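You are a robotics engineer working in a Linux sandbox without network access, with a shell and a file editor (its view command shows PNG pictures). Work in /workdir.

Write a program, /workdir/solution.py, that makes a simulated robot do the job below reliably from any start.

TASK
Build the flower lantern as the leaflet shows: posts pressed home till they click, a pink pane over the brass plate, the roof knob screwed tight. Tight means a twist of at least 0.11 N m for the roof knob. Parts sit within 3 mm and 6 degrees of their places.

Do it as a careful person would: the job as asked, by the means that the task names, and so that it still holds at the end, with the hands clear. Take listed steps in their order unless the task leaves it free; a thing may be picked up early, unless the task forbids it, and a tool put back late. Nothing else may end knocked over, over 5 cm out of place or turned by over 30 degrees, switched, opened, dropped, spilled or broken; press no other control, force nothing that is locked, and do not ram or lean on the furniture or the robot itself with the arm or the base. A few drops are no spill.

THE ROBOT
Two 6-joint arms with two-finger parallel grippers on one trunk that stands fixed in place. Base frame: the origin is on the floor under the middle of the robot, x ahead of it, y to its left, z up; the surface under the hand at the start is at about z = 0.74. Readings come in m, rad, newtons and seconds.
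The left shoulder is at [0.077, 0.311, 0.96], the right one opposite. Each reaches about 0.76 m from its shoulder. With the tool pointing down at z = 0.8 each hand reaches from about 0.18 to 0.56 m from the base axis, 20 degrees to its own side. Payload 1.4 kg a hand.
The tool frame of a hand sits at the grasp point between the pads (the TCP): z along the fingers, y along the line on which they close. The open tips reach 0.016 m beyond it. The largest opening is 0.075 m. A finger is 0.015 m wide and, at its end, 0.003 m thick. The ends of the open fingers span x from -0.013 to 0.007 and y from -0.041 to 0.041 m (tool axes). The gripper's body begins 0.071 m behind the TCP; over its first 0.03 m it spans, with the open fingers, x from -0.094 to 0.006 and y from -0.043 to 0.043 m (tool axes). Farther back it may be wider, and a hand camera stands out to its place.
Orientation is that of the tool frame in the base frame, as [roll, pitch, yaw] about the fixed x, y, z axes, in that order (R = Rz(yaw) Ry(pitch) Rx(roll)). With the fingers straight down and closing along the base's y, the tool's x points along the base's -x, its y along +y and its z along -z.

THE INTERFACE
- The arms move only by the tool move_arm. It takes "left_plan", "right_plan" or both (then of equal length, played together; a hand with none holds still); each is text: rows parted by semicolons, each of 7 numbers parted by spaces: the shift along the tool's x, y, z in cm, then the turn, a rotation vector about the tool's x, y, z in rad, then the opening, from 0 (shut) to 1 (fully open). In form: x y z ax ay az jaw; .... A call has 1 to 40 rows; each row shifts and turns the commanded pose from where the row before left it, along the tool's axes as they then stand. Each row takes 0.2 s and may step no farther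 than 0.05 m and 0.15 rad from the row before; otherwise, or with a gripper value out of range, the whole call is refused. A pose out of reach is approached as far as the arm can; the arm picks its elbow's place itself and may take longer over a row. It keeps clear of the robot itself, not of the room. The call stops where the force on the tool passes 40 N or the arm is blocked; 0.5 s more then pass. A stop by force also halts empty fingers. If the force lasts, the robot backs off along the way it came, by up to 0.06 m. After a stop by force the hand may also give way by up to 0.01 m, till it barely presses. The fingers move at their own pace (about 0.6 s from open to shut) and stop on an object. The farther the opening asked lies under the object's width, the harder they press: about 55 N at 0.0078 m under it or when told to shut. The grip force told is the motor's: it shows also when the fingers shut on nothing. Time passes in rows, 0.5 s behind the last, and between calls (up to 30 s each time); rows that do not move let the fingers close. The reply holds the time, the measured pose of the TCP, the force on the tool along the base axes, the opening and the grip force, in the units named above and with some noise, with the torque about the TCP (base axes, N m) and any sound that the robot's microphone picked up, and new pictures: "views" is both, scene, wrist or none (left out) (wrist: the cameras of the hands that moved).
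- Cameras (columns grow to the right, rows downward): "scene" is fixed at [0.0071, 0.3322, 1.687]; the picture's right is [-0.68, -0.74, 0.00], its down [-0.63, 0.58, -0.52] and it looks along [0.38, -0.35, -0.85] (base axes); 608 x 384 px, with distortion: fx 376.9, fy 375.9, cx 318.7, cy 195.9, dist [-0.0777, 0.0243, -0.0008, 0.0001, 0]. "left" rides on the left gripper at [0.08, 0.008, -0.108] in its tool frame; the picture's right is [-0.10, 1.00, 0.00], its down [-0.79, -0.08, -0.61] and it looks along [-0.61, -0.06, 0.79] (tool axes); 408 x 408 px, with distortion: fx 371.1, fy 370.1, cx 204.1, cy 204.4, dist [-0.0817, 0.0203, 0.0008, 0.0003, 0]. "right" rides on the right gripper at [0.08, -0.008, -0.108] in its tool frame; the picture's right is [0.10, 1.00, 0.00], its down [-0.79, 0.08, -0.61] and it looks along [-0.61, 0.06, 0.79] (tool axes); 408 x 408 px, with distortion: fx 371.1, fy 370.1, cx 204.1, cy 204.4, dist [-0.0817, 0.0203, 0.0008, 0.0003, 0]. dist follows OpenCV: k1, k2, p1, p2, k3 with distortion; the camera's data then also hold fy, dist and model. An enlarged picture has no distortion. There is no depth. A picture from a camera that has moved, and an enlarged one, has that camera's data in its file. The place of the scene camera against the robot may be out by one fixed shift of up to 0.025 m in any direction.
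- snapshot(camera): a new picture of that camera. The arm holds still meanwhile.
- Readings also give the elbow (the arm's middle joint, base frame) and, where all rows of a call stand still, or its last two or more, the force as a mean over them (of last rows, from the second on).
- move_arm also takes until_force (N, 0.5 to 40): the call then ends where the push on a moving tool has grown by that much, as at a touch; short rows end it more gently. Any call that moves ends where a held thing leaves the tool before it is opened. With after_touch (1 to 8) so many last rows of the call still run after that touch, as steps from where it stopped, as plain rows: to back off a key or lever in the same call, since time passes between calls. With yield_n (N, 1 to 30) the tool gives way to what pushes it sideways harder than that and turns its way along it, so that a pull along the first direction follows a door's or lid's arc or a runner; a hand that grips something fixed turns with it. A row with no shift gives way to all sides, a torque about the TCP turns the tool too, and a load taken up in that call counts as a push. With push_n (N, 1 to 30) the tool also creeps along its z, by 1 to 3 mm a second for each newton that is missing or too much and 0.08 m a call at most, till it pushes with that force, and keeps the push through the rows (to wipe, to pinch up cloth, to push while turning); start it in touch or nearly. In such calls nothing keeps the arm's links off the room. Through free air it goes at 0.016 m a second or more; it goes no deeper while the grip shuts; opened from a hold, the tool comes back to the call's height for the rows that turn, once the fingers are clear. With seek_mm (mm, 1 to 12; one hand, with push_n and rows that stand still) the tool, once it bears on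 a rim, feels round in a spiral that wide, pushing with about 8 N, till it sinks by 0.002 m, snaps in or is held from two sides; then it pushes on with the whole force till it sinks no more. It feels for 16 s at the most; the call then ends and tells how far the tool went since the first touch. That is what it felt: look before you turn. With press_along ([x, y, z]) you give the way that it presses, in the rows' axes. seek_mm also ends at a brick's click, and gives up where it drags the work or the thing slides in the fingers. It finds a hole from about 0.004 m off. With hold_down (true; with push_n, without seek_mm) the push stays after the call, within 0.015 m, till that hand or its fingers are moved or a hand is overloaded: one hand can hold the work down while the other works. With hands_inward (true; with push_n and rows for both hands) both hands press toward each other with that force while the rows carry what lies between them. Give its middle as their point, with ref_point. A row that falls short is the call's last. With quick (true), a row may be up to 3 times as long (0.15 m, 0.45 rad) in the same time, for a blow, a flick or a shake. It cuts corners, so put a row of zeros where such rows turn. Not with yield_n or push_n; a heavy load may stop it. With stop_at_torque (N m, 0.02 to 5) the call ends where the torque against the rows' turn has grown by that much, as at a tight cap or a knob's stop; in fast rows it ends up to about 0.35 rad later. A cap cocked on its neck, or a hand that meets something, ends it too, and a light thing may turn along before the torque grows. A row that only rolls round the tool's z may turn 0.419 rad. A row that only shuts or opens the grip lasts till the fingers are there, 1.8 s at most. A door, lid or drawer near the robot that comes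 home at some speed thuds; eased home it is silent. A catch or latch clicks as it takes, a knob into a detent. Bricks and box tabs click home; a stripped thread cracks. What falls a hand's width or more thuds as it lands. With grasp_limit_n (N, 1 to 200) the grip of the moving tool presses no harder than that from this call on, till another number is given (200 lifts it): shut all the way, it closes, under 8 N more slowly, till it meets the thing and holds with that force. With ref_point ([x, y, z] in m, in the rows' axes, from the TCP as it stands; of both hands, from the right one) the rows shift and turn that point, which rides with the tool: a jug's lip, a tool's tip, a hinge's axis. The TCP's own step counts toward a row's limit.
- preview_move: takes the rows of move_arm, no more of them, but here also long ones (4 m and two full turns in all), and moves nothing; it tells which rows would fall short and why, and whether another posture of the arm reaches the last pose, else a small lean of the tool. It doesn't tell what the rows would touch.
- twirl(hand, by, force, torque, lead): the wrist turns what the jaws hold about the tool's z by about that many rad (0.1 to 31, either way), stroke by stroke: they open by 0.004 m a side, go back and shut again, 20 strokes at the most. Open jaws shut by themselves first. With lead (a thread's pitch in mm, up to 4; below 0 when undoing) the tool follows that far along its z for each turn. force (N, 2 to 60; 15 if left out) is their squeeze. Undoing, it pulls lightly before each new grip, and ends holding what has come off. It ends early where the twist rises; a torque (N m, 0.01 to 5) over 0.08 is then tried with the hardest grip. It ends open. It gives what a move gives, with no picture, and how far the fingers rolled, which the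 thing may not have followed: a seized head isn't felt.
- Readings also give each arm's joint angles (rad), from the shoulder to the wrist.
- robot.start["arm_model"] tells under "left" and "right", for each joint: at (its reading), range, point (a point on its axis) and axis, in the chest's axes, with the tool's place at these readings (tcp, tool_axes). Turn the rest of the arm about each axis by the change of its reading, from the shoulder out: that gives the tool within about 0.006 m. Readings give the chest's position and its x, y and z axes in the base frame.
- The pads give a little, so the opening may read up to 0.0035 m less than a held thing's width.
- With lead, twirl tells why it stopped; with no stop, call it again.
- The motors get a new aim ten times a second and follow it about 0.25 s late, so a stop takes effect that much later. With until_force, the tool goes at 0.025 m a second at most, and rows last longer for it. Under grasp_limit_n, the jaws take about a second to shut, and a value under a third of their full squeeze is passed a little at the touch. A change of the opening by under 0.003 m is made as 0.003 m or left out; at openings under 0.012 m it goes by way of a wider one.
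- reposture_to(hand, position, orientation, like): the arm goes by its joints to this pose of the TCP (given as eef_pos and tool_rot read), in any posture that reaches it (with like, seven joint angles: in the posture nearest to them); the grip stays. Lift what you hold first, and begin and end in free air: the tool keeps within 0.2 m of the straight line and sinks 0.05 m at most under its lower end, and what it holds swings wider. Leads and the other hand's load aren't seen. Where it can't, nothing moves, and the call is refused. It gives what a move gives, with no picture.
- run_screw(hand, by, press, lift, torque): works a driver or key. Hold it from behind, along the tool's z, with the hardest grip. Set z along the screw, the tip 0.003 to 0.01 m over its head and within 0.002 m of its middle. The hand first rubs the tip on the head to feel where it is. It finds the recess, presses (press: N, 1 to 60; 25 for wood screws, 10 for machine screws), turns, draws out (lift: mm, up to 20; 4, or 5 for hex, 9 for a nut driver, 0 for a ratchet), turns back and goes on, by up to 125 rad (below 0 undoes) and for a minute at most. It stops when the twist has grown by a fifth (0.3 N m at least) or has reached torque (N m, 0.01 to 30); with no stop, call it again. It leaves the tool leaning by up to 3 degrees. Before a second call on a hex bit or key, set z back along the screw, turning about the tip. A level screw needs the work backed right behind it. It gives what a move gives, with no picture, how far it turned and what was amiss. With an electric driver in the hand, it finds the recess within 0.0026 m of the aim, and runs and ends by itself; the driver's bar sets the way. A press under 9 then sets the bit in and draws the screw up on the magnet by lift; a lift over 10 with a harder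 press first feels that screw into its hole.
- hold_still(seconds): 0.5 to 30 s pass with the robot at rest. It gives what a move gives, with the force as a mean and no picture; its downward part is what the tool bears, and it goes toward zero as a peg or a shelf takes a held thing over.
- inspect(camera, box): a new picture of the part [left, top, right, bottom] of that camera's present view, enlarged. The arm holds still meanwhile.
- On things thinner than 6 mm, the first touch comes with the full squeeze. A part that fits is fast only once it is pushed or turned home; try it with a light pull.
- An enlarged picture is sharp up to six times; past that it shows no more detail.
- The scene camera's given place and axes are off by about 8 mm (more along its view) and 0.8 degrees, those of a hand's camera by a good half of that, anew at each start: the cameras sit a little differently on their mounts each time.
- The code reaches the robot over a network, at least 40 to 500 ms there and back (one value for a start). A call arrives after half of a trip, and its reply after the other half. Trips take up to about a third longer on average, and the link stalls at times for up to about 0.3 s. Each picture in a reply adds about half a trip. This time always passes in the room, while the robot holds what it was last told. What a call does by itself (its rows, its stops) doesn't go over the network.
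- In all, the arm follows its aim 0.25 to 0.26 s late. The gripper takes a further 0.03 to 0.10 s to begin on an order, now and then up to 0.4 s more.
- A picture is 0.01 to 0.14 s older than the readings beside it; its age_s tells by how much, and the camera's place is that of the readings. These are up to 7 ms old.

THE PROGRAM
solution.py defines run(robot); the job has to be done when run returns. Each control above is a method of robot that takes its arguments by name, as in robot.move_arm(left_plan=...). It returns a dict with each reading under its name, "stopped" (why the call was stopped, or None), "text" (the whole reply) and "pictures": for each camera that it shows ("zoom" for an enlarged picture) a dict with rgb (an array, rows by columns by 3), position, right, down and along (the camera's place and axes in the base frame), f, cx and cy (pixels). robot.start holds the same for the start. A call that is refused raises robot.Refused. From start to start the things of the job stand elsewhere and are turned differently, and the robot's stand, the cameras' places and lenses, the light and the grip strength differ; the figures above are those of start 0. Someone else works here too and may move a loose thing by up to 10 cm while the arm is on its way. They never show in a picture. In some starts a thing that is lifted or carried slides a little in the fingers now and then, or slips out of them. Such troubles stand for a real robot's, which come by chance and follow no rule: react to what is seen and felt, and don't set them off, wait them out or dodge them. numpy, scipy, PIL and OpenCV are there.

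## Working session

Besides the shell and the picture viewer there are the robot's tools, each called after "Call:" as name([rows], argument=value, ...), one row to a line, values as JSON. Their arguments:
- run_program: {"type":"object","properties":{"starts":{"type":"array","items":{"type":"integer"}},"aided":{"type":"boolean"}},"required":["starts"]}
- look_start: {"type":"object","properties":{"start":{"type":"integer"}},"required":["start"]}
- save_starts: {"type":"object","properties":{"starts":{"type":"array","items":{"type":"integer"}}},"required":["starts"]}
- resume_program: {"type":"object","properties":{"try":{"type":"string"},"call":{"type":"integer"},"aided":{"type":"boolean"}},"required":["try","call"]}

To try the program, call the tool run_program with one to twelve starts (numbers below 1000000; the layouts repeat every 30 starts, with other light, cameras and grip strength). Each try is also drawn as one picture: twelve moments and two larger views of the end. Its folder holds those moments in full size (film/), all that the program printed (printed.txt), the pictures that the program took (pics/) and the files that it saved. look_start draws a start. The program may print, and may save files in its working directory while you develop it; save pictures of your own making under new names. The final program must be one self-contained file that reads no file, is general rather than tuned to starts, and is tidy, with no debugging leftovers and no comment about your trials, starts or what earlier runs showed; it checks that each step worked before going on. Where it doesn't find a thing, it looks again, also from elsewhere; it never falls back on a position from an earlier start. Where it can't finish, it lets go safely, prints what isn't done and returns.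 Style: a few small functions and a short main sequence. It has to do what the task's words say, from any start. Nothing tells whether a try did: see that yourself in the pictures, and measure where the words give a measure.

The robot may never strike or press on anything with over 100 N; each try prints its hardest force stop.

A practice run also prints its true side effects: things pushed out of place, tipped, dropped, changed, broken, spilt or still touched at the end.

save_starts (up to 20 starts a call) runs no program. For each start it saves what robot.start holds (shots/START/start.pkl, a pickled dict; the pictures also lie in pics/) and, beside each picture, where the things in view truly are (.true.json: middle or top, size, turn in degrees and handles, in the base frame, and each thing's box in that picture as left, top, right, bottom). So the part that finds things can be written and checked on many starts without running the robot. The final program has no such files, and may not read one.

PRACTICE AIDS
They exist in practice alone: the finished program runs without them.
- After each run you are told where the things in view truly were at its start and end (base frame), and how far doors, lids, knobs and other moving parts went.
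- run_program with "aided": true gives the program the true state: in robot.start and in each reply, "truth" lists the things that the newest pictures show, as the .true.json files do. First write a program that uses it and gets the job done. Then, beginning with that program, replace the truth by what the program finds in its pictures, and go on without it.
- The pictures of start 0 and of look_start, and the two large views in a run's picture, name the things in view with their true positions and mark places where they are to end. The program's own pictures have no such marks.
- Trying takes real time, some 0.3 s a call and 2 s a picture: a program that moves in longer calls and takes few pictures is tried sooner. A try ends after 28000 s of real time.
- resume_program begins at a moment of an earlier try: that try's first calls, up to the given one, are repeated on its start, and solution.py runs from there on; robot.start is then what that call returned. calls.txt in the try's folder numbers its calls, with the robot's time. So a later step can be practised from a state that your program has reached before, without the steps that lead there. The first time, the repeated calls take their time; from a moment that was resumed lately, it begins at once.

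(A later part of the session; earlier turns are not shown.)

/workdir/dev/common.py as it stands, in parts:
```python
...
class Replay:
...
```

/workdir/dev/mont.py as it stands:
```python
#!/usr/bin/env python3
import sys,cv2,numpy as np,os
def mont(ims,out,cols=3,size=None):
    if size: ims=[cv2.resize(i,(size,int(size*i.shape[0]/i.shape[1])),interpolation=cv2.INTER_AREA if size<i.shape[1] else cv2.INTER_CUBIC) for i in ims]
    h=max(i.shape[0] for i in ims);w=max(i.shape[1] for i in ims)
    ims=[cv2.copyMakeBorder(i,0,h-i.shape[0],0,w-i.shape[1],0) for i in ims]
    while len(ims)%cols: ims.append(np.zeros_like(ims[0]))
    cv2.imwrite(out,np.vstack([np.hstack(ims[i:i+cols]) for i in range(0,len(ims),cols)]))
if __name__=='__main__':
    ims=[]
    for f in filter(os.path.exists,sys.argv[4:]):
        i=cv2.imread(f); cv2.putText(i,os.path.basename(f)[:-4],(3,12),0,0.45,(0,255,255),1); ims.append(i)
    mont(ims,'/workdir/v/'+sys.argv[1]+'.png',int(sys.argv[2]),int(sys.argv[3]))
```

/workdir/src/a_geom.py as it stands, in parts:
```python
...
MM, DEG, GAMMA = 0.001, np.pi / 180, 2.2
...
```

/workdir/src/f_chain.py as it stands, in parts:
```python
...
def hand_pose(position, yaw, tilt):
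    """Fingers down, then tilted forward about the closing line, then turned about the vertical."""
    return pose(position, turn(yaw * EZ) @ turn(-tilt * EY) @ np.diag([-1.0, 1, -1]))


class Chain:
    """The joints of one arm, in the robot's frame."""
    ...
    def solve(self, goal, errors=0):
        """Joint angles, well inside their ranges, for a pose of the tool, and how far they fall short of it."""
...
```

```bash
cd /workdir; cat src/m_handle.py src/n_job.py
```

```text
# ---------------------------------------------------------------- handling

LEAD, SNUG, TIGHT = 1 * MM / (2 * np.pi), 0.14, 0.21


def pick(world, arm, part, grasp, rise):
    """Looks at the part from close by, takes it and lifts it, unless it turns out to lie otherwise than planned."""
    arm.jaw, planned = min(part.width + GAP, OPEN), part.T
    for _ in range(3):
        way_in = approach(world, arm, part.T @ grasp, arm.jaw, part, part.T)
        if way_in is None:
            return False
        travel(world, arm, way_in)
        view, before = world.look(arm).view, part.T
        guesses = postures(part, 10) or [(moved(part.local, [x * MM, y * MM, 0]), part.doubt([3, 3, 0.5], 1.5, 3), 12, 0)
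                                         for x, y in ((0, 0), (0, 3), (0, -3), (4, 0), (-4, 0))]
        if world.settle([view], part, guesses) < (0.3 if part.found_again else 0.5):
            part.local = inv(part.holder.T) @ before if part.holder else before
            raise Lost(part, "is not where it was")
        if lean_of(inv(planned) @ part.T) > 20 * DEG:
            return False
        part.local = part.local if part.holder else part.nearest_turn(part.T, planned)
        if span(before, part.T) < 6 * MM:
            break
    arm.go(moved(part.T @ grasp, 2 * MM * EZ), stride=0.012)
    arm.steer(part.T @ grasp, within=0.7 * MM)
    arm.grip(0)
    if abs(arm.opening - part.width + 1.5 * MM) > 3.5 * MM:
        raise Lost(part, "was not caught")
    world.look(arm, {part: part.doubt([2, 2, 0.5], 1.5, 2)})
    part.hand_to(arm)
    arm.held = part
    arm.go(moved(arm.T, rise * EZ), stride=0.015)
    return True


def in_hand(arm, down, ahead, pitch):
    """The covariance of the held part's pose, if it may have slid down or ahead, or pitched between the pads."""
    pads = inv(arm.held.T) @ pose(apply(arm.T, 8 * MM * EZ), turn(heading(arm.T) * EZ))
    R, p = pads[:3, :3], pads[:3, 3]
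    J = np.block([[R, np.cross(p, R.T).T], [np.zeros((3, 3)), R]]) * spread([ahead, 0.3, down], [0.3, pitch, 0.3])
    return J @ J.T


def follow_hold(world, arm, view):
    """Corrects the held part's pose if the picture shows that it has shifted between the fingers."""
    slips = (0.2, 0.2, 4, 0), (3, 0.5, 16, 0.08), (3, 4, 16, 0.1), (8, 10, 40, 0.12)
    world.settle([view], arm.held, [(arm.held.local, in_hand(arm, down, down / 4, pitch), radius, handicap)
                                    for down, pitch, radius, handicap in slips])


def shiftable(world, seat):
    """How far the lantern, and the part that the seat is on, may have shifted since the last look."""
    free = {part: part.doubt([0.5, 0.5, 0.1], 0.05, 0.5) for part in seat.chain()[1:2]}
    return free | {world.base: world.base.doubt([1, 1, 0.01], 0.01, 1)}


def watch(world, arm, seat, close=True):
    """Measures the held part against the lantern."""
    part, view = arm.held, arm.view()
    follow_hold(world, arm, view)
    free = shiftable(world, seat) | {part: in_hand(arm, 0.3, 0.05, 0.3)}
    fit = world.look(arm, free, part if close else None, radius=8, view=view)
    if seat.holder and fit.support(world.base)[1] > 40 and fit.share(world.base) < (0.15 if world.base.found_again else 0.3):
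        raise Lost(world.base, "is not where it was")


def offset(part, seat):
    """How far the part's foot is beside its place, at the worst, and how high above it."""
    off = apply(part.T, part.foot) - apply(part.nearest_turn(seat.T), part.foot)
    return np.abs(off[:, :2] @ seat.T[:2, :2]).max(), off[:, 2].mean()


def over(arm, seat, height):
    """The hand's pose that holds its part at that height over the seat."""
    return moved(arm.held.nearest_turn(seat.T), height * EZ) @ inv(arm.held.local)


def align(world, arm, seat, height):
    part = arm.held
    for slack in np.linspace(0.6, 1.0, 4) * MM:
        arm.steer(over(arm, seat, height), apply(part.local, part.foot))
        watch(world, arm, seat)
        beside, above = offset(part, seat)
        if beside < slack and above > height - 1.5 * MM:
            return


def push_down(arm, force, seconds, **options):
    way = arm.reading_for(moved(arm.T, -0.02 * EZ))[:3, 3] - arm.reading[:3, 3]
    arm.send(arm.still(round(seconds / 0.2)), push_n=force, press_along=list(unit(way) @ arm.reading[:3, :3]), **options)


def pressing(arm):
    return arm.force[2] > 4.5


def enter(world, arm, seat, way_in=2.5 * MM):
    """Gets the part's foot into the mouth of its seat."""
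    part = arm.held
    for _ in range(8):
        align(world, arm, seat, seat.depth + 2.5 * MM)
        push_down(arm, 5, 1)
        watch(world, arm, seat, close=False)
        above = offset(part, seat)[1] - seat.depth
        if above < -way_in or part.clicked:
            return
        if pressing(arm):
            sight = apply(part.T, part.foot).mean(0) - (arm.T @ arm.mount)[:3, 3]
            part.local = inv(arm.T) @ moved(part.T, -(above + 0.5 * MM) / sight[2] * sight)
        ease(arm)
        arm.go(moved(arm.T, 3 * MM * EZ))
    raise Trouble(f"the {part.name} did not go into its place")


def sink(world, arm, seat):
    """Lowers the part in its guides till it stands."""
    part = arm.held
    for force in (5, 5, 5, 5, 8, 8):
        height = offset(part, seat)[1]
        if height > 15 * MM:
            arm.steer(over(arm, seat, max(height - 30 * MM, 8 * MM)), within=0.8 * MM)
            watch(world, arm, seat, close=False)
        elif part.clicked or height < 4 * MM and pressing(arm):
            return
        else:
            push_down(arm, force, 0.8 + max(height, 0) / 0.008)


def ease(arm):
    """Takes the pressure off."""
    for _ in range(4):
        if arm.force[2] > 3.5:
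            arm.go(moved(arm.T, (arm.force[2] - 1) / 3000 * EZ))


def draw_back(world, arm, part):
    back = approach(world, arm, arm.T, arm.jaw, part, part.T)
    arm.go(moved(arm.T, -0.04 * arm.T[:3, 2]) if back is None else back, stride=0.012)


def let_go(arm):
    ease(arm)
    part, arm.held = arm.held, None
    part.hand_to(None)
    arm.grip(part.width + GAP)


def release(world, arm, seat):
    """Lets go, draws back and sees how the part stands."""
    part = arm.held
    let_go(arm)
    draw_back(world, arm, part)
    view = world.look(arm, shiftable(world, seat), radius=8).view
    part.hand_to(seat.holder)
    beside = inv(seat.T) @ part.T
    level = seat.local @ upright(*beside[:2, 3], 0, yaw_of(beside)) if lean_of(seat.T) < 10 * DEG else part.local
    guesses = [(level, part.doubt([2, 2, 0.1], 0.1, 2), 12, 0), (part.local, part.doubt(3, 3, 3), 12, 0.12)]
    if world.settle([view], part, guesses) < 0.35:
        raise Lost(part, "is not where it was put")


def press_home(world, post, seat):
    """Takes the post anew with the wrist straight above it, and pushes harder and harder till it clicks."""
    arm, grasp, _, _ = next_move(world, post, seat, 0, holds([[42], [56], [72]], [15, 10, 20]))
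    if arm.held or pick(world, arm, post, grasp, 0):
        start = arm.T
        for force in range(8, 33, 4):
            if not post.clicked and math.dist(arm.T[:2, 3], start[:2, 3]) < 4 * MM:
                push_down(arm, force, 1)
        release(world, arm, seat)


def carry(world, part, seat, rise=0.02, last_holds=None):
    """Brings the part to just above its seat, putting it down on the way if need be; returns the arm that holds it."""
    for _ in range(7):
        arm, grasp, target, goal = next_move(world, part, seat, rise, last_holds or part.holds)
        if arm.held or pick(world, arm, part, grasp, rise):
            travel(world, arm, moved(goal, (target.depth + 8 * MM) * EZ) @ inv(part.local))
            watch(world, arm, target, close=False)
            if target is seat:
                return arm
            set_down(world, arm, target)
    raise Trouble(f"the {part.name} could not be brought to its place")


def set_down(world, arm, seat):
    if seat.depth:
        enter(world, arm, seat)
    else:
        arm.steer(over(arm, seat, 3 * MM), within=1.5 * MM)
    sink(world, arm, seat)
    release(world, arm, seat)


def roll(arm, knob, angle, step, **options):
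    """Turns the hand about the knob's axis, following its thread; tells whether that was stopped."""
    axis, before = pose(knob.T[:3, 3]), swing_of(arm, arm.T)
    goals = [axis @ upright(0, 0, LEAD * a, a) @ inv(axis) @ arm.T
             for a in np.linspace(0, angle, 2 + int(abs(angle) / step))[1:]]
    stopped = arm.go(*goals, **options)
    if arm.jaw == 0:
        knob.local = moved(knob.local, LEAD * (swing_of(arm, arm.T) - before) * EZ)
    return bool(stopped)


def regrip(world, arm, knob, seat):
    """Opens, turns back, looks at the knob on its stud and takes it anew; returns the gap under it."""
    arm.grip(knob.width + GAP)
    roll(arm, knob, seat.swing - swing_of(arm, arm.T), 10 * DEG)
    free = shiftable(world, seat) | {world.roof: world.roof.doubt([0.5, 0.5, 0.1], 0.05, 2)}
    if world.look(arm, free | {knob: knob.doubt([0.1, 0.1, 0.5], 0.01, 0)}).share(knob) < 0.35:
        raise Lost(knob, "is not on its stud")
    return knob.local[2, 3] - seat.local[2, 3]


def screw_on(world, seat):
    """Stands the knob on its stud and turns it, stroke by stroke, till it is down and a fresh grip finds it tight."""
    knob, grasp, down = world.knob, holds([[12]], [0])[0], False
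    if knob.holder is seat.holder:
        arm = next_move(world, knob, seat, 0, [grasp])[0]
        if not pick(world, arm, knob, inv(knob.T) @ upright(*knob.T[:3, 3], bearing(arm, knob.T) + seat.swing) @ grasp, 0):
            return
    else:
        arm = carry(world, knob, seat, last_holds=[grasp])
        enter(world, arm, seat, 1.2 * MM)
    arm.held, knob.holder, knob.local = None, seat.holder, moved(seat.local, offset(knob, seat)[1] * EZ)
    for _ in range(16):
        if down:
            arm.go(moved(arm.T, -1.5 * MM * EZ))
            stopped = roll(arm, knob, -30 * DEG, 1.5 * DEG, stop_at_torque=TIGHT)
        else:
            stopped = roll(arm, knob, -seat.swing - swing_of(arm, arm.T), 10 * DEG, stop_at_torque=SNUG)
        gap = regrip(world, arm, knob, seat)
        knob.tight, down = down and stopped, gap < 1.2 * MM and (down or stopped)
        if knob.tight:
            break
        arm.steer(upright(*knob.T[:3, 3], bearing(arm, knob.T) + seat.swing) @ grasp, within=0.6 * MM)
        arm.grip(0)
    arm.grip(knob.width + GAP)
    draw_back(world, arm, knob)


def in_place(part, seat):
    miss = inv(part.nearest_turn(seat.T)) @ part.T
    within = 3.5 * MM if seat.holder else 10 * MM
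    return np.linalg.norm(miss[:3, 3]) < within and np.linalg.norm(turn_vector(miss)) < 5 * DEG


def find_again(world, part, seats):
    """Draws the hand back from where the part was, and looks for it: there, on the seats, and all round."""
    arm = min(world.arms, key=lambda arm: math.dist(arm.T[:3, 3], part.T[:3, 3]))
    seats = seats if arm.held is part else [Seat(part.local, part.holder), *seats]
    if arm.held in (part, None):
        arm.held = None
        part.hand_to(None)
        arm.grip(max(part.width + GAP, arm.jaw))
        draw_back(world, arm, part)
    search(world, {part: seats})
    part.found_again = True


def insist(world, part, seat, done, attempt):
    """Makes the attempt till the step is done, finding again whatever goes missing."""
    origin = Seat(part.local, part.holder)
    for _ in range(6):
        try:
            if done():
                return
            attempt()
        except Lost as lost:
            print(f"Looking round, as {lost}.")
            find_again(world, lost.part, [seat, origin] if lost.part is part else [])
    if not done():
        raise Trouble(f"the {part.name} is not fast in its place")


def put_in(world, part, seat, rise=0.02):
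    insist(world, part, seat, lambda: part.holder not in world.arms and in_place(part, seat),
           lambda: set_down(world, carry(world, part, seat, rise), seat))


def set_aside(world, part, near, suits):
    """Stands the part on a free place that suits, if an arm can get at it."""
    for place in [place for place in free_places(world, part, near, 0.015) if suits(place)][:9:2]:
        with suppress(NoWay):
            return put_in(world, part, Seat(upright(*place)))


# ---------------------------------------------------------------- the job

def lay_knob_ready(world, site):
    """Stands the knob where the lantern will neither be in its way nor hide it."""
    def suits(place):
        return abs(place[1] - site[1]) > 0.15 and place[0] < -0.04

    if not (suits(world.knob.T[:2, 3]) and lean_of(world.knob.T) < 20 * DEG):
        set_aside(world, world.knob, site - [0, 0.2], suits)


def fit_cup_and_candle(world):
    put_in(world, world.cup, Seat(upright(0, 0, DECK), world.base, 6))
    put_in(world, world.candle, Seat(upright(0, 0, 4 * MM), world.cup, 16))


def bring_base_near(world):
    seat = choose_site(world)
    site = seat.T[:2, 3]
    for part in (world.roof, world.frame):
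        if not vacant(world, site, 0.078, world.things(part)):
            set_aside(world, part, part.T[:2, 3], lambda place: np.abs(place - site).max() > 0.17)
    lay_knob_ready(world, site)
    put_in(world, world.base, seat, rise=0.012)
    lay_knob_ready(world, site)


def fit_posts(world):
    for post, (x, y) in zip(world.posts, [(1, -1), (1, 1), (-1, -1), (-1, 1)]):
        seat = Seat(upright(x * PITCH, y * PITCH, 14 * MM), world.base, 10)
        put_in(world, post, seat, rise=0.025)
        insist(world, post, seat, lambda: post.clicked, lambda: press_home(world, post, seat))


def fit_panes(world):
    for pane, (x, y) in zip(world.panes, [(1, 0), (0, 1), (-1, 0), (0, -1)]):
        put_in(world, pane, Seat(upright(x * PITCH, y * PITCH, DECK, x * np.pi / 2), world.base, 98), rise=0.03)


def fit_frame_and_roof(world):
    lay_knob_ready(world, world.base.T[:2, 3])
    put_in(world, world.frame, Seat(upright(0, 0, 124 * MM), world.base, 8))
    put_in(world, world.roof, Seat(upright(0, 0, 4 * MM), world.frame, 7))


def fit_knob(world):
    seat = Seat(upright(0, 0, 61.6 * MM), world.roof, 8.4, swing=95 * DEG)
    insist(world, world.knob, seat, lambda: world.knob.tight, lambda: screw_on(world, seat))


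def stand_clear(world, arm):
    """Puts down what the hand still holds, and takes it out of the way."""
    if arm.held:
        with suppress(Trouble):
            set_aside(world, arm.held, arm.T[:2, 3], lambda place: True)
    if part := arm.held:
        arm.go(moved(arm.T, -arm.T[2, 3] * EZ), until_force=8)
        let_go(arm)
        draw_back(world, arm, part)
    if arm.located:
        arm.go(*route(world, arm, arm.calibration.robot_on_board @ arm.home))


STEPS = {"finding the parts": survey, "cup and candle": fit_cup_and_candle, "setting the base near": bring_base_near,
         "posts": fit_posts, "panes": fit_panes, "frame and roof": fit_frame_and_roof, "knob": fit_knob}


def run(robot):
    world, left = World(robot), list(STEPS)
    try:
        for name, step in STEPS.items():
            step(world)
            left.remove(name)
        print("The lantern is built.")
    except (Trouble, robot.Refused) as trouble:
        print(f"Stopped, as {trouble}. Not done: {', '.join(left)}.")
    for arm in sorted(world.arms, key=lambda arm: not arm.held):
        with suppress(Trouble, robot.Refused):
            stand_clear(world, arm)
```

```bash
cd /workdir/dev; ls; for f in build.py dbg.py tr.py x7.py common.py fake.py t18.py all.sh ed.py sv.py t29.py; do echo "#### $f"; cat $f; done
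```

```text
__pycache__
all.sh
build.py
bumps.py
calls.py
common.py
dbg.py
ed.py
fake.py
kin.py
lay.py
lg
lib0.py
loc.pkl
models0.py
mont.py
moves.py
plot.py
resid.py
sm
sv.py
t1.py
t10.py
t11.py
t12.py
t13.py
t14.py
t15.py
t16.py
t17.py
t18.py
t19.py
t2.py
t20.py
t21.py
t22.py
t23.py
t24.py
t25.py
t26.py
t27.py
t28.py
t29.py
t3.py
t30.py
t31.py
t32.py
t33.py
t34.py
t35.py
t36.py
t37.py
t38.py
t39.py
t4.py
t5.py
t6.py
t7.py
t8.py
t9.py
tr.py
tries.py
tru.py
x1.py
x10.py
x11.py
x12.py
x13.py
x14.py
x15.py
x16.py
x2.py
x3.py
x4.py
x5.py
x6.py
x7.py
x8.py
x9.py
#### build.py
#!/usr/bin/env python3
"""build.py [extra files | python lines...]: src/*.py (+extras) -> solution.py"""
import sys,glob,ast
s=''.join(open(f).read() for f in sorted(glob.glob('/workdir/src/*.py')))+''.join(open('/workdir/dev/'+a).read() if a.endswith('.py') else a+'\n' for a in sys.argv[1:])
ast.parse(s); open('/workdir/solution.py','w').write(s)
#### dbg.py


import pickle, sys, time, os, traceback
np.set_printoptions(precision=1, suppress=True, linewidth=200)
_log = open('log.txt', 'w', buffering=1)
_G = dict(n=0, W=None, robot=None, pics=True)
def log(*a): print(*a, file=_log)
def f1(v): return ','.join(f'{x:.1f}' for x in np.ravel(v))
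def sd(T): return f1(step_of(T) / spread(1, 1))
def truths(r):
    c = r['truth']; return c['things'] if isinstance(c, dict) else c
class Recorder:
    def __init__(self, robot):
        self.r, self.Refused, self.start, self.f, self.n = robot, robot.Refused, robot.start, open('rec.pkl', 'wb'), 0
        self.put('start', {}, robot.start); _G['robot'] = self; self.last = robot.start
    def put(self, name, kw, reply):
        d = dict(reply); d['pictures'] = {c: {**p, 'rgb': cv2.imencode('.png', np.ascontiguousarray(p['rgb']), [16, 1])[1]} for c, p in (reply.get('pictures') or {}).items()}
        pickle.dump((name, kw, d), self.f); self.f.flush()
    def __getattr__(self, name):
        def call(**kw):
            reply = getattr(self.r, name)(**kw); self.put(name, kw, reply); self.n += 1; self.last = reply if 'time_s' in reply else self.last
            if reply.get('pictures'): self.lastpic = reply
            extra = [l for l in reply['text'].split('\n') if not l.startswith(('stops so far', 'time_s', 'left_', 'right_', 'chest', 'left joints', 'right joints', 'truth')) and name not in ('snapshot', 'inspect')]
            if extra or reply['stopped']: log(f'    c{self.n}', name, {k: v for k, v in kw.items() if 'plan' not in k and k != 'press_along'}, ' | '.join(extra)[:600 if name == 'twirl' else 200])
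            return reply
        return call
def overlay(fit, view):
    im = (255 * (view.rgb[..., ::-1] / 255.) ** 0.7).astype(np.uint8).copy()
    for e in fit.edges:
        if e.view is not view: continue
        s = e.thing.shape
        a, b = (view.project(apply(e.thing.T, s.middle[e.index] + t * s.half[e.index])) for t in (-.5, .5))
        for p, q, m in zip(a, b, e.miss):
            c = (0, 255, 0) if abs(m) < 1 else (0, 0, 255) if np.isfinite(m) else (255, 128, 0)
            cv2.line(im, tuple((p * 16).astype(int)), tuple((q * 16).astype(int)), c, 1, cv2.LINE_AA, 4)
    return im
def dump_state(W):
    allt = [W.board] + W.posts + W.panes + W.loose + W.arms
    ix = lambda t: None if t is None else allt.index(t)
    return dict(parts=[(None if p.local is None else p.local.copy(), ix(p.holder), (p.name, getattr(p, 'clicked', 0))) for p in allt], stand=W.stand.local,
                arms=[dict(state=a.calibration.state.copy(), P=a.calibration.P.copy(), mount=a.mount, jaw=a.jaw, held=ix(a.held), located=a.located, angles=a.angles, reading=a.reading, opening=a.opening) for a in W.arms])
def load_state(W, st):
    allt = [W.board] + W.posts + W.panes + W.loose + W.arms
    for p, (local, h, name) in zip(allt, st['parts']): p.local, p.holder, p.clicked = local, None if h is None else allt[h], name[1] is True
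    for a, d in zip(W.arms, st['arms']):
        a.calibration.state, a.calibration.P = d['state'], d['P']; a.held = None if d['held'] is None else allt[d['held']]
        for k in ('mount', 'jaw', 'located', 'angles', 'reading', 'opening'): setattr(a, k, d[k])
        a.shape = hand_shape(a.opening); a.errors = a.calibration.errors(a.angles, a.calibration.state)
_states = open('states.pkl', 'wb')
def checkpoint(W, tag):
    pickle.dump((_G['robot'].n, tag, dump_state(W)), _states); _states.flush()
def read_states(run):
    out = []
    with open(f'/workdir/runs/{run}/states.pkl', 'rb') as f:
        while True:
            try: out.append(pickle.load(f))
            except EOFError: return out
def resumed(robot, run, call):
    with open(f'/workdir/runs/{run}/rec.pkl', 'rb') as f: st = pickle.load(f)[2]
    st['pictures'] = {c: {**p, 'rgb': cv2.imdecode(p['rgb'], 1)} for c, p in st['pictures'].items()}
    now, robot.start = robot.start, st; robot.n = call
    robot.f.seek(0); robot.f.truncate()
    with open(f'/workdir/runs/{run}/rec.pkl', 'rb') as f:
        for i in range(call + 1):
            r = pickle.load(f)
            if 'left_opening' in r[2]: now = robot.last = r[2]
            pickle.dump(r if i == 0 else (r[0], r[1], {**r[2], 'pictures': {}}), robot.f)
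    W = World(robot); load_state(W, [s for n, t, s in read_states(run) if n == call][-1])
    for a in W.arms: a.read(now)
    if W.base.holder is None: W.base.local = upright(*W.base.T[:2, 3], 0, yaw_of(W.base.T))
    return W
_look = World.look
def look(self, arm, *a, **k):
    _G['W'] = self; checkpoint(self, 'look'); c = _G['robot'].n; fit = _look(self, arm, *a, **k); _G['n'] += 1
    who = sys._getframe(1).f_code.co_name
    views = list(dict.fromkeys([fit.view] + [e.view for e in fit.edges]))
    if _G['pics']:
        for i, v in enumerate(views): cv2.imwrite(f'n{c:04d}{"abcde"[i]}.jpg', overlay(fit, v))
    sup = lambda *t: '%d/%d' % fit.support(*t)
    log(f'  n{c:04d}', who, arm.side[0], 'board', sup(self.board), '' if fit.anchored else 'ADRIFT', sd(inv(fit.expected[0]) @ arm.local),
        *[f'| {p.name} {sup(p)} {sd(inv(e) @ p.local)}' for p, e in list(zip(fit.nodes, fit.expected))[1:]])
    return fit
World.look = look
_settle = World.settle
def settle(self, views, part, guesses):
    a = part.T; s = _settle(self, views, part, guesses)
    if not isinstance(part.holder, Arm) and len(views) == 1: log('  settled', part.name, f'{s:.2f}', sd(inv(a) @ part.T))
    return s
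World.settle = settle
def traced(name, after=None, before=None):
    fn = globals()[name]
    def wrapper(*a, **k):
        if before: before(*a, **k)
        out = fn(*a, **k)
        if after: after(out, *a, **k)
        return out
    globals()[name] = wrapper
def seat_err(part, seat): return sd(inv(part.nearest_turn(seat.T)) @ part.T)
def tilt_of(T): return np.arctan2(-T[2, 0], -T[2, 2]) / DEG
#### tr.py
traced('next_move', lambda o, W, p, g, *a: log('  chose', o[0].side, '' if o[2] is g else 'REST', 'tilt', f1(tilt_of(o[1])), f1(o[1][:3, 3] / MM), 'headings', f1([heading(p.T @ o[1]) / DEG, heading(o[3] @ o[1]) / DEG])))
traced('put_in', lambda o, W, p, s, *a, **k: log('  FINAL', p.name, seat_err(p, s)), lambda W, p, *a, **k: (checkpoint(W, p.name), log('==', p.name, 'c', _G['robot'].n, 't', _G['robot'].last['time_s'])))
traced('align', lambda o, W, arm, s, h: log('  aligned', seat_err(arm.held, s), f1(arm.force)))
def _pd(o, arm, force, s, **k):
    if arm.held and _G.get('seat'): log('  pushed', force, seat_err(arm.held, _G['seat']), f1(arm.force))
traced('push_down', _pd)
traced('carry', None, lambda W, p, seat, *a, **k: _G.update(seat=seat))
traced('set_down', None, lambda W, arm, seat, *a, **k: _G.update(seat=seat))
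traced('enter', lambda o, W, arm, s, *a: log('  entered', seat_err(arm.held, s), f1(arm.force)))
traced('sink', lambda o, W, arm, s: log('  sunk', seat_err(arm.held, s), f1(arm.force)))
traced('pick', lambda o, W, arm, p, g, r: log('  picked', o, arm.opening, sd(inv(g) @ inv(p.local))))
traced('press_home', None, lambda W, p, seat: (_G.update(seat=seat), checkpoint(W, 'press')))
def _fh(W, arm, view): _G['fh'] = arm.held.local
def _fh2(o, W, arm, view):
    d = step_of(inv(_G['fh']) @ arm.held.local) / spread(1, 1)
    if np.abs(d).max() > .6: log('  SHIFTED', f1(d))
traced('follow_hold', _fh2, _fh)
traced('locate', lambda o, W, views, p, seats: log('  located', p.name, f'lead {o:.2f}', len(views), 'on', getattr(p.holder, 'name', None), f1(apply(p.T, p.centre) / MM), 'lean', f1(lean_of(p.T) / DEG), 'yaw', f1(yaw_of(p.T) / DEG)))
traced('showing', lambda o, W, v, t, p, *a: log('  showing', p.name, f'{o:.2f}'))
traced('find_again', None, lambda W, p, seats: log('  FIND', p.name, 'c', _G['robot'].n, repr(sys.exc_info()[1])))
traced('regrip', lambda o, W, arm, k, s: log('  gap', f1(o / MM), 'roof', f1(yaw_of(W.roof.local) / DEG), 'base', sd(W.base.T)))
traced('roll', lambda o, arm, k, a, *r, **kw: kw and log('  rolled', f1(a / DEG), o, arm.reply[arm.side + '_moment'], f1(arm.force)))
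#### x7.py
RESUME = None
def _wrap(name, fn):
    def step(W):
        log('#####', name, 'c', _G['robot'].n, 'cpu', round(time.process_time()), 'real', round(time.time() - _T0))
        try: fn(W)
        except BaseException: log(traceback.format_exc()); raise
        checkpoint(W, name)
    return step
STEPS = {name: _wrap(name, fn) for name, fn in STEPS.items()}
_run, _T0 = run, time.time()
def run(robot):
    global World
    robot = Recorder(robot)
    if RESUME:
        W = resumed(robot, *RESUME[:2]); World = lambda robot: W
        for name in list(STEPS)[:RESUME[2]]: del STEPS[name]
    _run(robot); log('END c', robot.n, 'cpu', round(time.process_time()), 'real', round(time.time() - _T0))
#### common.py
import sys,pickle,glob,json,time
sys.path.insert(0,'/workdir/dev')
for f in sorted(glob.glob('/workdir/src/*.py')): exec(compile(open(f).read(),f,'exec'))
from mont import mont
np.set_printoptions(precision=2,suppress=True,linewidth=200)
def campose(p):
    u,_,v=np.linalg.svd(np.c_[p['right'],p['down'],p['along']]); return pose(p['position'],u@v)
def load(run): return {n:(p,a) for n,p,a in pickle.load(open(f'/workdir/runs/{run}/log.pkl','rb'))}
def rectify(v,x0,x1,y0,y1,z=0,res=1.0):
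    X,Y=np.meshgrid(np.arange(x1,x0,-res),np.arange(y1,y0,-res),indexing='ij')
    px=v.project(np.dstack([X,Y,np.full_like(X,z)])*MM)
    return (v.colours(px)*v.inside(px)[...,None]).astype(np.uint8)[...,::-1]
def gam(rgb): return (255*(np.asarray(rgb)/255.)**0.6).astype(np.uint8)
def draw(fit,view,k=2,things=None):
    im=cv2.resize(gam(view.rgb)[...,::-1],None,fx=k,fy=k,interpolation=cv2.INTER_CUBIC).copy()
    for e in fit.edges:
        if e.view is not view: continue
        s=e.thing.shape
        a,b=(view.project(apply(e.thing.T,s.middle[e.index]+t*s.half[e.index])) for t in(-.5,.5))
        for p,q,m in zip(a,b,e.miss):
            c=(0,255,0) if abs(m)<1 else (0,0,255) if np.isfinite(m) else (255,128,0)
            cv2.line(im,tuple((((p+.5)*k-.5)*16).astype(int)),tuple((((q+.5)*k-.5)*16).astype(int)),c,1,cv2.LINE_AA,4)
    return im
def records(run):
    out=[]
    with open(glob.glob(f'/workdir/runs/{run}*/rec.pkl')[0],'rb') as f:
        while True:
            try: out.append(pickle.load(f))
            except Exception: return out
def unpack(d):
    d=dict(d); d['pictures']={c:{**p,'rgb':cv2.imdecode(p['rgb'],1)} for c,p in d['pictures'].items()}; return d
class Diverged(BaseException): pass
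class Replay:
    class Refused(Exception): pass
    def __init__(self,run): self.rec=records(run); self.start=unpack(self.rec[0][2]); self.n=0
    def __getattr__(self,name):
        def call(**kw):
            self.n+=1
            if self.n>=len(self.rec) or self.rec[self.n][0]!=name: raise Diverged(self.n,name)
            return unpack(self.rec[self.n][2])
        return call
import os
_src=open('/workdir/dev/dbg.py').read()
for _a,_b in (('def f1','def truths'),('def overlay','_states = open'),('def read_states','def resumed'),('def seat_err','def tilt_of')): exec(_src[_src.index(_a):_src.index(_b)])
def tilt_of(T): return np.arctan2(-T[2, 0], -T[2, 2]) / DEG
def offline(run, call=None):
    """World at a checkpoint of a run; the robot replays the calls that follow."""
    run=os.path.basename(glob.glob(f'/workdir/runs/{run}*')[0])
    R=Replay(run); n,tag,st=[s for s in read_states(run) if call is None or s[0]<=call][-1]
    W=World(R); load_state(W,st); R.n=n
    for a in W.arms: a.read([r[2] for r in R.rec[:n+1] if 'left_opening' in r[2]][-1])
    return W,R
#### fake.py
"""Kinematic stand-in: exact arm, no pictures. For testing the planning on the layouts."""
import common
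from common import *
from lay import layout
ST=unpack(records('016')[0][2])
class Fake:
    class Refused(Exception): pass
    def __init__(self):
        self.start=ST; self.n=0; self.s=dict(ST); self.s['stopped']=None; self.C={s:Chain(ST,s) for s in('left','right')}; self.short=0; self.rows=0; self.W=None
        self.T={s:pose(ST[s+'_eef_pos'],Rotation.from_euler('xyz',ST[s+'_tool_rot']).as_matrix()) for s in self.C}; self.last=self.s
    def move_arm(self,**kw):
        self.n+=1; s='left' if 'left_plan' in kw else 'right'; T=self.T[s]
        for r in kw[s+'_plan'].split(';'):
            r=np.array([float(x) for x in r.split()]); T=T@nudge(r[:6]*[.01,.01,.01,1,1,1]); self.rows+=1
            assert np.linalg.norm(r[:3])<5 and np.linalg.norm(r[3:6])<.15 and 0<=r[6]<=1,r
        if 'push_n' in kw:
            arm=self.W.arms[s=='right']; T=moved(T,-min(offset(arm.held,self.seat)[1]-(.0062 if self.seat.swing else 0),.012)*EZ)
        q,e=self.C[s].solve(T); self.short=max(self.short,e); self.T[s]=T; d=self.s=dict(self.s)
        op=r[6]*OPEN
        if op==0: op=self.width-.001
        d[s+'_wrist_force']=[0,0,6*('push_n' in kw)]
        d.update({s+'_eef_pos':T[:3,3],s+'_tool_rot':Rotation.from_matrix(T[:3,:3]).as_euler('xyz'),s+'_joint angles':np.insert(q,2,0),s+'_opening':op,'text':'','heard':'snap' if 'push_n' in kw else None,'stopped':'torque' if 'stop_at_torque' in kw and W_gap(self.W) else None}); return d
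def W_gap(W): return W.knob.local[2,3]<.0622
class NoFit:
    anchored=True; view=None
    def share(self,*a): return 1
    def support(self,*a): return 100,100
def fake_world(s):
    L=layout(s); ps=[t['centre'] for t in L if 'post' in t['name']]; pn=[t['centre'] for t in L if 'pane' in t['name']]
    bx=ps[0][0]-.06; by=min(p[1] for p in ps)-.15 if len(ps)==4 else max(p[1] for p in pn)+.152
    R=Fake(); W=World(R); R.W=W; off=np.array([bx,by,.748])
    for a in W.arms: a.calibration.board=pose(-off); a.read(R.s); a.located=True; a.go_by_readings(a.home)
    default=dict(cup=(-.1,.1),candle=(-.1,-.1),knob=(-.16,0))
    if s==2: default=dict(candle=(-.177,.051),knob=(-.212,-.196))
    for p in W.loose[1:]:
        ts=[t for t in L if t['name'].split()[-1]==p.name]
        c,yaw=(np.array(ts[0]['centre'])-off,ts[0]['yaw']) if ts else (None,0)
        if s==2 and p.name in default: c=default[p.name]
        if c is None:
            c=[q for q in ((-.1,.1),(-.1,-.1),(-.16,0),(-.17,.1),(-.1,0)) if vacant(W,q,.035)][0]
        p.local=at_rest(p.shape,upright(c[0],c[1],0,yaw*DEG))
    def look(arm,parts=None,*a,**k):
        return NoFit()
    W.look=look; common.postures=lambda *a: []; W.settle=lambda views,part,guesses: (setattr(part,'local',guesses[0][0]),1)[1]
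    for a in W.arms: a.view=lambda: None
    return W,R
_pick=common.pick
def pick(world,arm,part,*a,**k): arm.robot.width=part.width; return _pick(world,arm,part,*a,**k)
common.pick=pick
_watch=common.watch
def watch(world,arm,seat,*a,**k): arm.robot.seat=seat; return _watch(world,arm,seat,*a,**k)
common.watch=watch
#### t18.py
from fake import *
import traceback
_nm=common.next_move
def nm(W,p,seat,*a):
    o=_nm(W,p,seat,*a); print(f' {p.name[:4]}:{o[0].side[0]}{tilt_of(o[3]@o[1]):.0f}'+('' if o[2] is seat else '*'),end='',flush=True); return o
common.next_move=nm
for s in map(int,sys.argv[1:]):
    W,R=fake_world(s); t=time.time(); print(s,end='')
    if s==10: W.knob.local=W.knob.local@pose([0,0,.028],turn(np.pi*EX))
    if s==19: W.candle.local=W.candle.local@pose([0,0,.018],turn(np.pi/2*EY))@pose([0,0,-.025])
    try:
        for f in list(STEPS.values())[1:]: f(W)
        for a in W.arms: stand_clear(W,a)
    except Trouble as e: print(' !!',e,end='')
    print(' |',f1(W.base.T[:2,3]/MM),R.n,R.rows,f'{R.short:.3f} {time.time()-t:.0f}s',flush=True)
#### all.sh
export OMP_NUM_THREADS=1; (timeout 575 python3 $1 $(seq 0 2 28) > /tmp/a.txt 2>&1 &  timeout 575 python3 $1 $(seq 1 2 29) > /tmp/b.txt 2>&1; wait); cat /tmp/a.txt /tmp/b.txt | sed 's/post://g; s/pane://g'
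#### ed.py
import os
def _p(f): return next(p for p in ('/workdir/'+f,'/workdir/src/'+f,'/workdir/dev/'+f) if os.path.exists(p))
def sub(f,a,b,n=1):
    f=_p(f); s=open(f).read(); assert a in s,(f,a); open(f,'w').write(s.replace(a,b))
def span_sub(f,a,b,new):
    f=_p(f); s=open(f).read(); i=s.index(a); j=s.index(b,i) if b else len(s); open(f,'w').write(s[:i]+new+s[j:])
#### sv.py
from common import *
ST=unpack(records('016')[0][2])
class Rb: start=ST
def load_survey(run):
    d=pickle.load(open(glob.glob(f'/workdir/runs/{run}*/survey.pkl')[0],'rb')); W=World(Rb); views=[]
    h=Thing(hand_shape(OPEN),np.eye(4))
    for T,hl,p in d['views']:
        v=View({**p,'rgb':cv2.imdecode(p['rgb'],1)},inv(hl),h); v.local,v.holder=T,None; views.append(v)
    tr={t['name'].split()[-1]:t for t in d['truth']}; off=np.r_[tr['base']['centre'][:2],.748]
    for t in tr.values(): t['at']=np.array(t['centre'])-off
    return W,views,d['n'],tr
RUNS=['034_start70','034_start79']+[f'033_start{s}' for s in (49,43,31,33,30,32,52,35,48)]
#### t29.py
from sv import *
import common
_s=World.settle
def settle(self,views,part,g):
    s=_s(self,views,part,g); err=np.linalg.norm(apply(part.T,[0,0,part.shape.middle[:,2].max()/2])[:2]-at[:2])/MM
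    out.append((f'{sc.pop(0):.2f}+' if sc else '>')+f'{s:.2f}'+(f'*{err:.0f}/{lean_of(part.T)/DEG:.0f}' if err<25 else '')); return s
World.settle=settle
_l=common.likely_poses
def lp(*a):
    r=_l(*a); sc.extend(s for s,T in r); out.append('|'); return r
common.likely_poses=lp
for run in RUNS[int(sys.argv[1])::2]:
    W,views,n,tr=load_survey(run); views=views[:int(sys.argv[2])]; t0=time.time()
    for part in (W.roof,W.frame,W.cup,W.candle,W.knob):
        if part.tint is None: part.local=at_rest(part.shape,upright(*tr[part.name]["at"][:2],0,tr[part.name]["yaw"]*DEG)); continue
        at=tr[part.name]['at']; out=[]; sc=[]; s=locate(W,views,part)
        print(run[-2:],part.name[:4],tr[part.name]['tilt'],f'{s:.2f}',' '.join(out).replace('0.','.'),flush=True)
    print('time',round(time.time()-t0))
```

```bash
cd /workdir; cp -r src src_036; cd dev; python3 - <<'E'
from common import *
R=Replay('036_start73'); 
c=Chain(R.start,'left'); print(c.range/DEG, c.zero/DEG)
for p in ([0.28,0.1,0.98],[0.28,0.1,0.96],[0.28,0.04,0.96],[0.28,0.2,0.96],[0.28,0.2,0.94],[0.28,.06,.96]):
    print(p,c.solve(hand_pose(p,0,-5*DEG))[0]/DEG)
print(c.solve(hand_pose([.25,.42,.99],0,0))[0]/DEG)
E
cat sm lg; sed -n 1,40p x16.py
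```

```text
[[-148.  173.]
 [ -88.  118.]
 [   2.  175.]
 [ -88.   88.]
 [   2.  178.]
 [-118.  118.]] [34.2  21.39 80.75 77.39 89.56 33.91]
[0.28, 0.1, 0.98] [35.67 16.67 86.43 80.96 87.08 35.59]
[0.28, 0.1, 0.96] [35.67 16.8  90.81 76.45 87.08 35.59]
[0.28, 0.04, 0.96] [43.03 25.43 78.92 79.31 86.59 42.94]
[0.28, 0.2, 0.96] [ 19.74   6.74 103.04  74.92  88.31  19.69]
[0.28, 0.2, 0.94] [ 19.74   7.36 106.93  70.41  88.31  19.69]
[0.28, 0.06, 0.96] [40.75 22.33 83.34 78.12 86.73 40.66]
[-27.18  -1.99 104.26  77.73  90.   -27.15]
#!/bin/bash
# sm RUN: short story of a run
/workdir/dev/lg $1 . 5000 220 | grep '####\|located\|FIND\|END\|FINAL\|  c[0-9]\|chose\|Trouble\|NoWay\|Error' | sed 's/; the commanded pose.*//; s/ move_arm//; s/ on None//; s/approached as far as the arm can//' | awk '/chose/{printf "[%s%s%s]",substr($2,1,1),$3=="REST"?"*":"",$3=="REST"?$5:$4; next} /FINAL/{printf " %s;",substr($2,1,4); next} /heard: snap/{printf "(snap)"; next} /####/{printf "\n#%s c%s ",$2,$(NF-4); next} {printf "\n%s",substr($0,1,150)}'; echo
#!/bin/bash
# lg RUN [from-pattern] [n lines]
f=$(ls -d /workdir/runs/$1*)/log.txt
sed -n "/${2:-.}/,\$p" $f | grep -v '^ *[~^]\|^  File\|^    [a-z][a-z_]*[( ]' | sed 's/-0\.0\b/0/g; s/\b0\.0\b/0/g; s/\b0\./\./g' | cut -c1-${4:-170} | head -${3:-80}
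def run(robot):
    import re
    robot = Recorder(robot); W = World(robot); arm = W.arms[0]; out = []
    for a in W.arms: a.go_by_readings(a.home)
    arm.go_by_readings(hand_pose([.3, .2, .9], 0, .2))
    rng = np.random.default_rng(1)
    for i in range(220):
        arm.jaw = .05
        y, z, h, t = rng.uniform(-.1, .45), rng.choice([.76, .78, .82, .86, .9]), rng.uniform(-130, 130), rng.choice([-40, -20, 0, 10, 10, 20, 30, 50])
        h += np.arctan2(y - .3, .2) / DEG
        Ts = [hand_pose([x, y, z], h * DEG, t * DEG) for x in np.arange(.36, .15, -.006)]
        if arm.joints.solve(Ts[0])[1] > 1e-3: continue
        rows = [arm.rows(a, b, 9, 9)[0] for a, b in zip([arm.reading] + Ts, Ts)]
        try: r = robot.r.preview_move(left_plan="; ".join(" ".join(f"{v:.5f}" for v in row) for row in rows))
        except Exception as e: log('refused', e); continue
        out.append((Ts, r['text']))
    pickle.dump(out, open('prev.pkl', 'wb'))
```

```bash
cd /workdir/dev; grep -h "out of reach\|short" ../runs/03[3-6]*/log.txt | cut -c1-260 | sort | uniq | head -20
```

```text
    c129 move_arm {} left hand out of reach, approached as far as the arm can: row 13 (row 13: the arm would meet the robot's body; short by 0.016 m and 0.052 rad)
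    c131 move_arm {} left hand out of reach, approached as far as the arm can: row 3 (row 3: the arm would meet the robot's body; short by 0.011 m and 0.035 rad)
    c132 move_arm {} left hand out of reach, approached as far as the arm can: row 1 (row 1: the arm would meet the robot's body; short by 0.027 m and 0.07 rad)
    c133 move_arm {} left hand out of reach, approached as far as the arm can: row 1 (row 1: the arm would meet the robot's body; short by 0.026 m and 0.07 rad)
    c134 move_arm {} left hand out of reach, approached as far as the arm can: row 1 (row 1: the arm would meet the robot's body; short by 0.026 m and 0.07 rad)
    c135 move_arm {} left hand out of reach, approached as far as the arm can: row 1 (row 1: the arm would meet the robot's body; short by 0.026 m and 0.07 rad)
    c136 move_arm {} left hand out of reach, approached as far as the arm can: row 1 (row 1: the arm would meet the robot's body; short by 0.026 m and 0.07 rad)
    c137 move_arm {} left hand out of reach, approached as far as the arm can: row 1 (row 1: the arm would meet the robot's body; short by 0.027 m and 0.07 rad)
    c138 move_arm {} left hand out of reach, approached as far as the arm can: row 1 (row 1: the arm would meet the robot's body; short by 0.027 m and 0.07 rad)
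    c139 move_arm {} left hand out of reach, approached as far as the arm can: row 1 (row 1: the arm would meet the robot's body; short by 0.027 m and 0.07 rad)
    c140 move_arm {} left hand out of reach, approached as far as the arm can: row 1 (row 1: the arm would meet the robot's body; short by 0.026 m and 0.07 rad)
    c174 move_arm {} left hand out of reach, approached as far as the arm can: row 13 (row 13: the arm would meet the robot's body; short by 0.016 m and 0.052 rad)
    c176 move_arm {} left hand out of reach, approached as far as the arm can: row 2 (row 2: the arm would meet the robot's body; short by 0.004 m and 0.017 rad)
    c177 move_arm {} left hand out of reach, approached as far as the arm can: row 1 (row 1: the arm would meet the robot's body; short by 0.027 m and 0.07 rad)
    c178 move_arm {} left hand out of reach, approached as far as the arm can: row 1 (row 1: the arm would meet the robot's body; short by 0.027 m and 0.07 rad)
    c179 move_arm {} left hand out of reach, approached as far as the arm can: row 1 (row 1: the arm would meet the robot's body; short by 0.027 m and 0.07 rad)
    c180 move_arm {} left hand out of reach, approached as far as the arm can: row 1 (row 1: the arm would meet the robot's body; short by 0.027 m and 0.07 rad)
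    c181 move_arm {} left hand out of reach, approached as far as the arm can: row 1 (row 1: the arm would meet the robot's body; short by 0.027 m and 0.07 rad)
    c182 move_arm {} left hand out of reach, approached as far as the arm can: row 1 (row 1: the arm would meet the robot's body; short by 0.028 m and 0.07 rad)
    c183 move_arm {} left hand out of reach, approached as far as the arm can: row 1 (row 1: the arm would meet the robot's body; short by 0.027 m and 0.07 rad)
```

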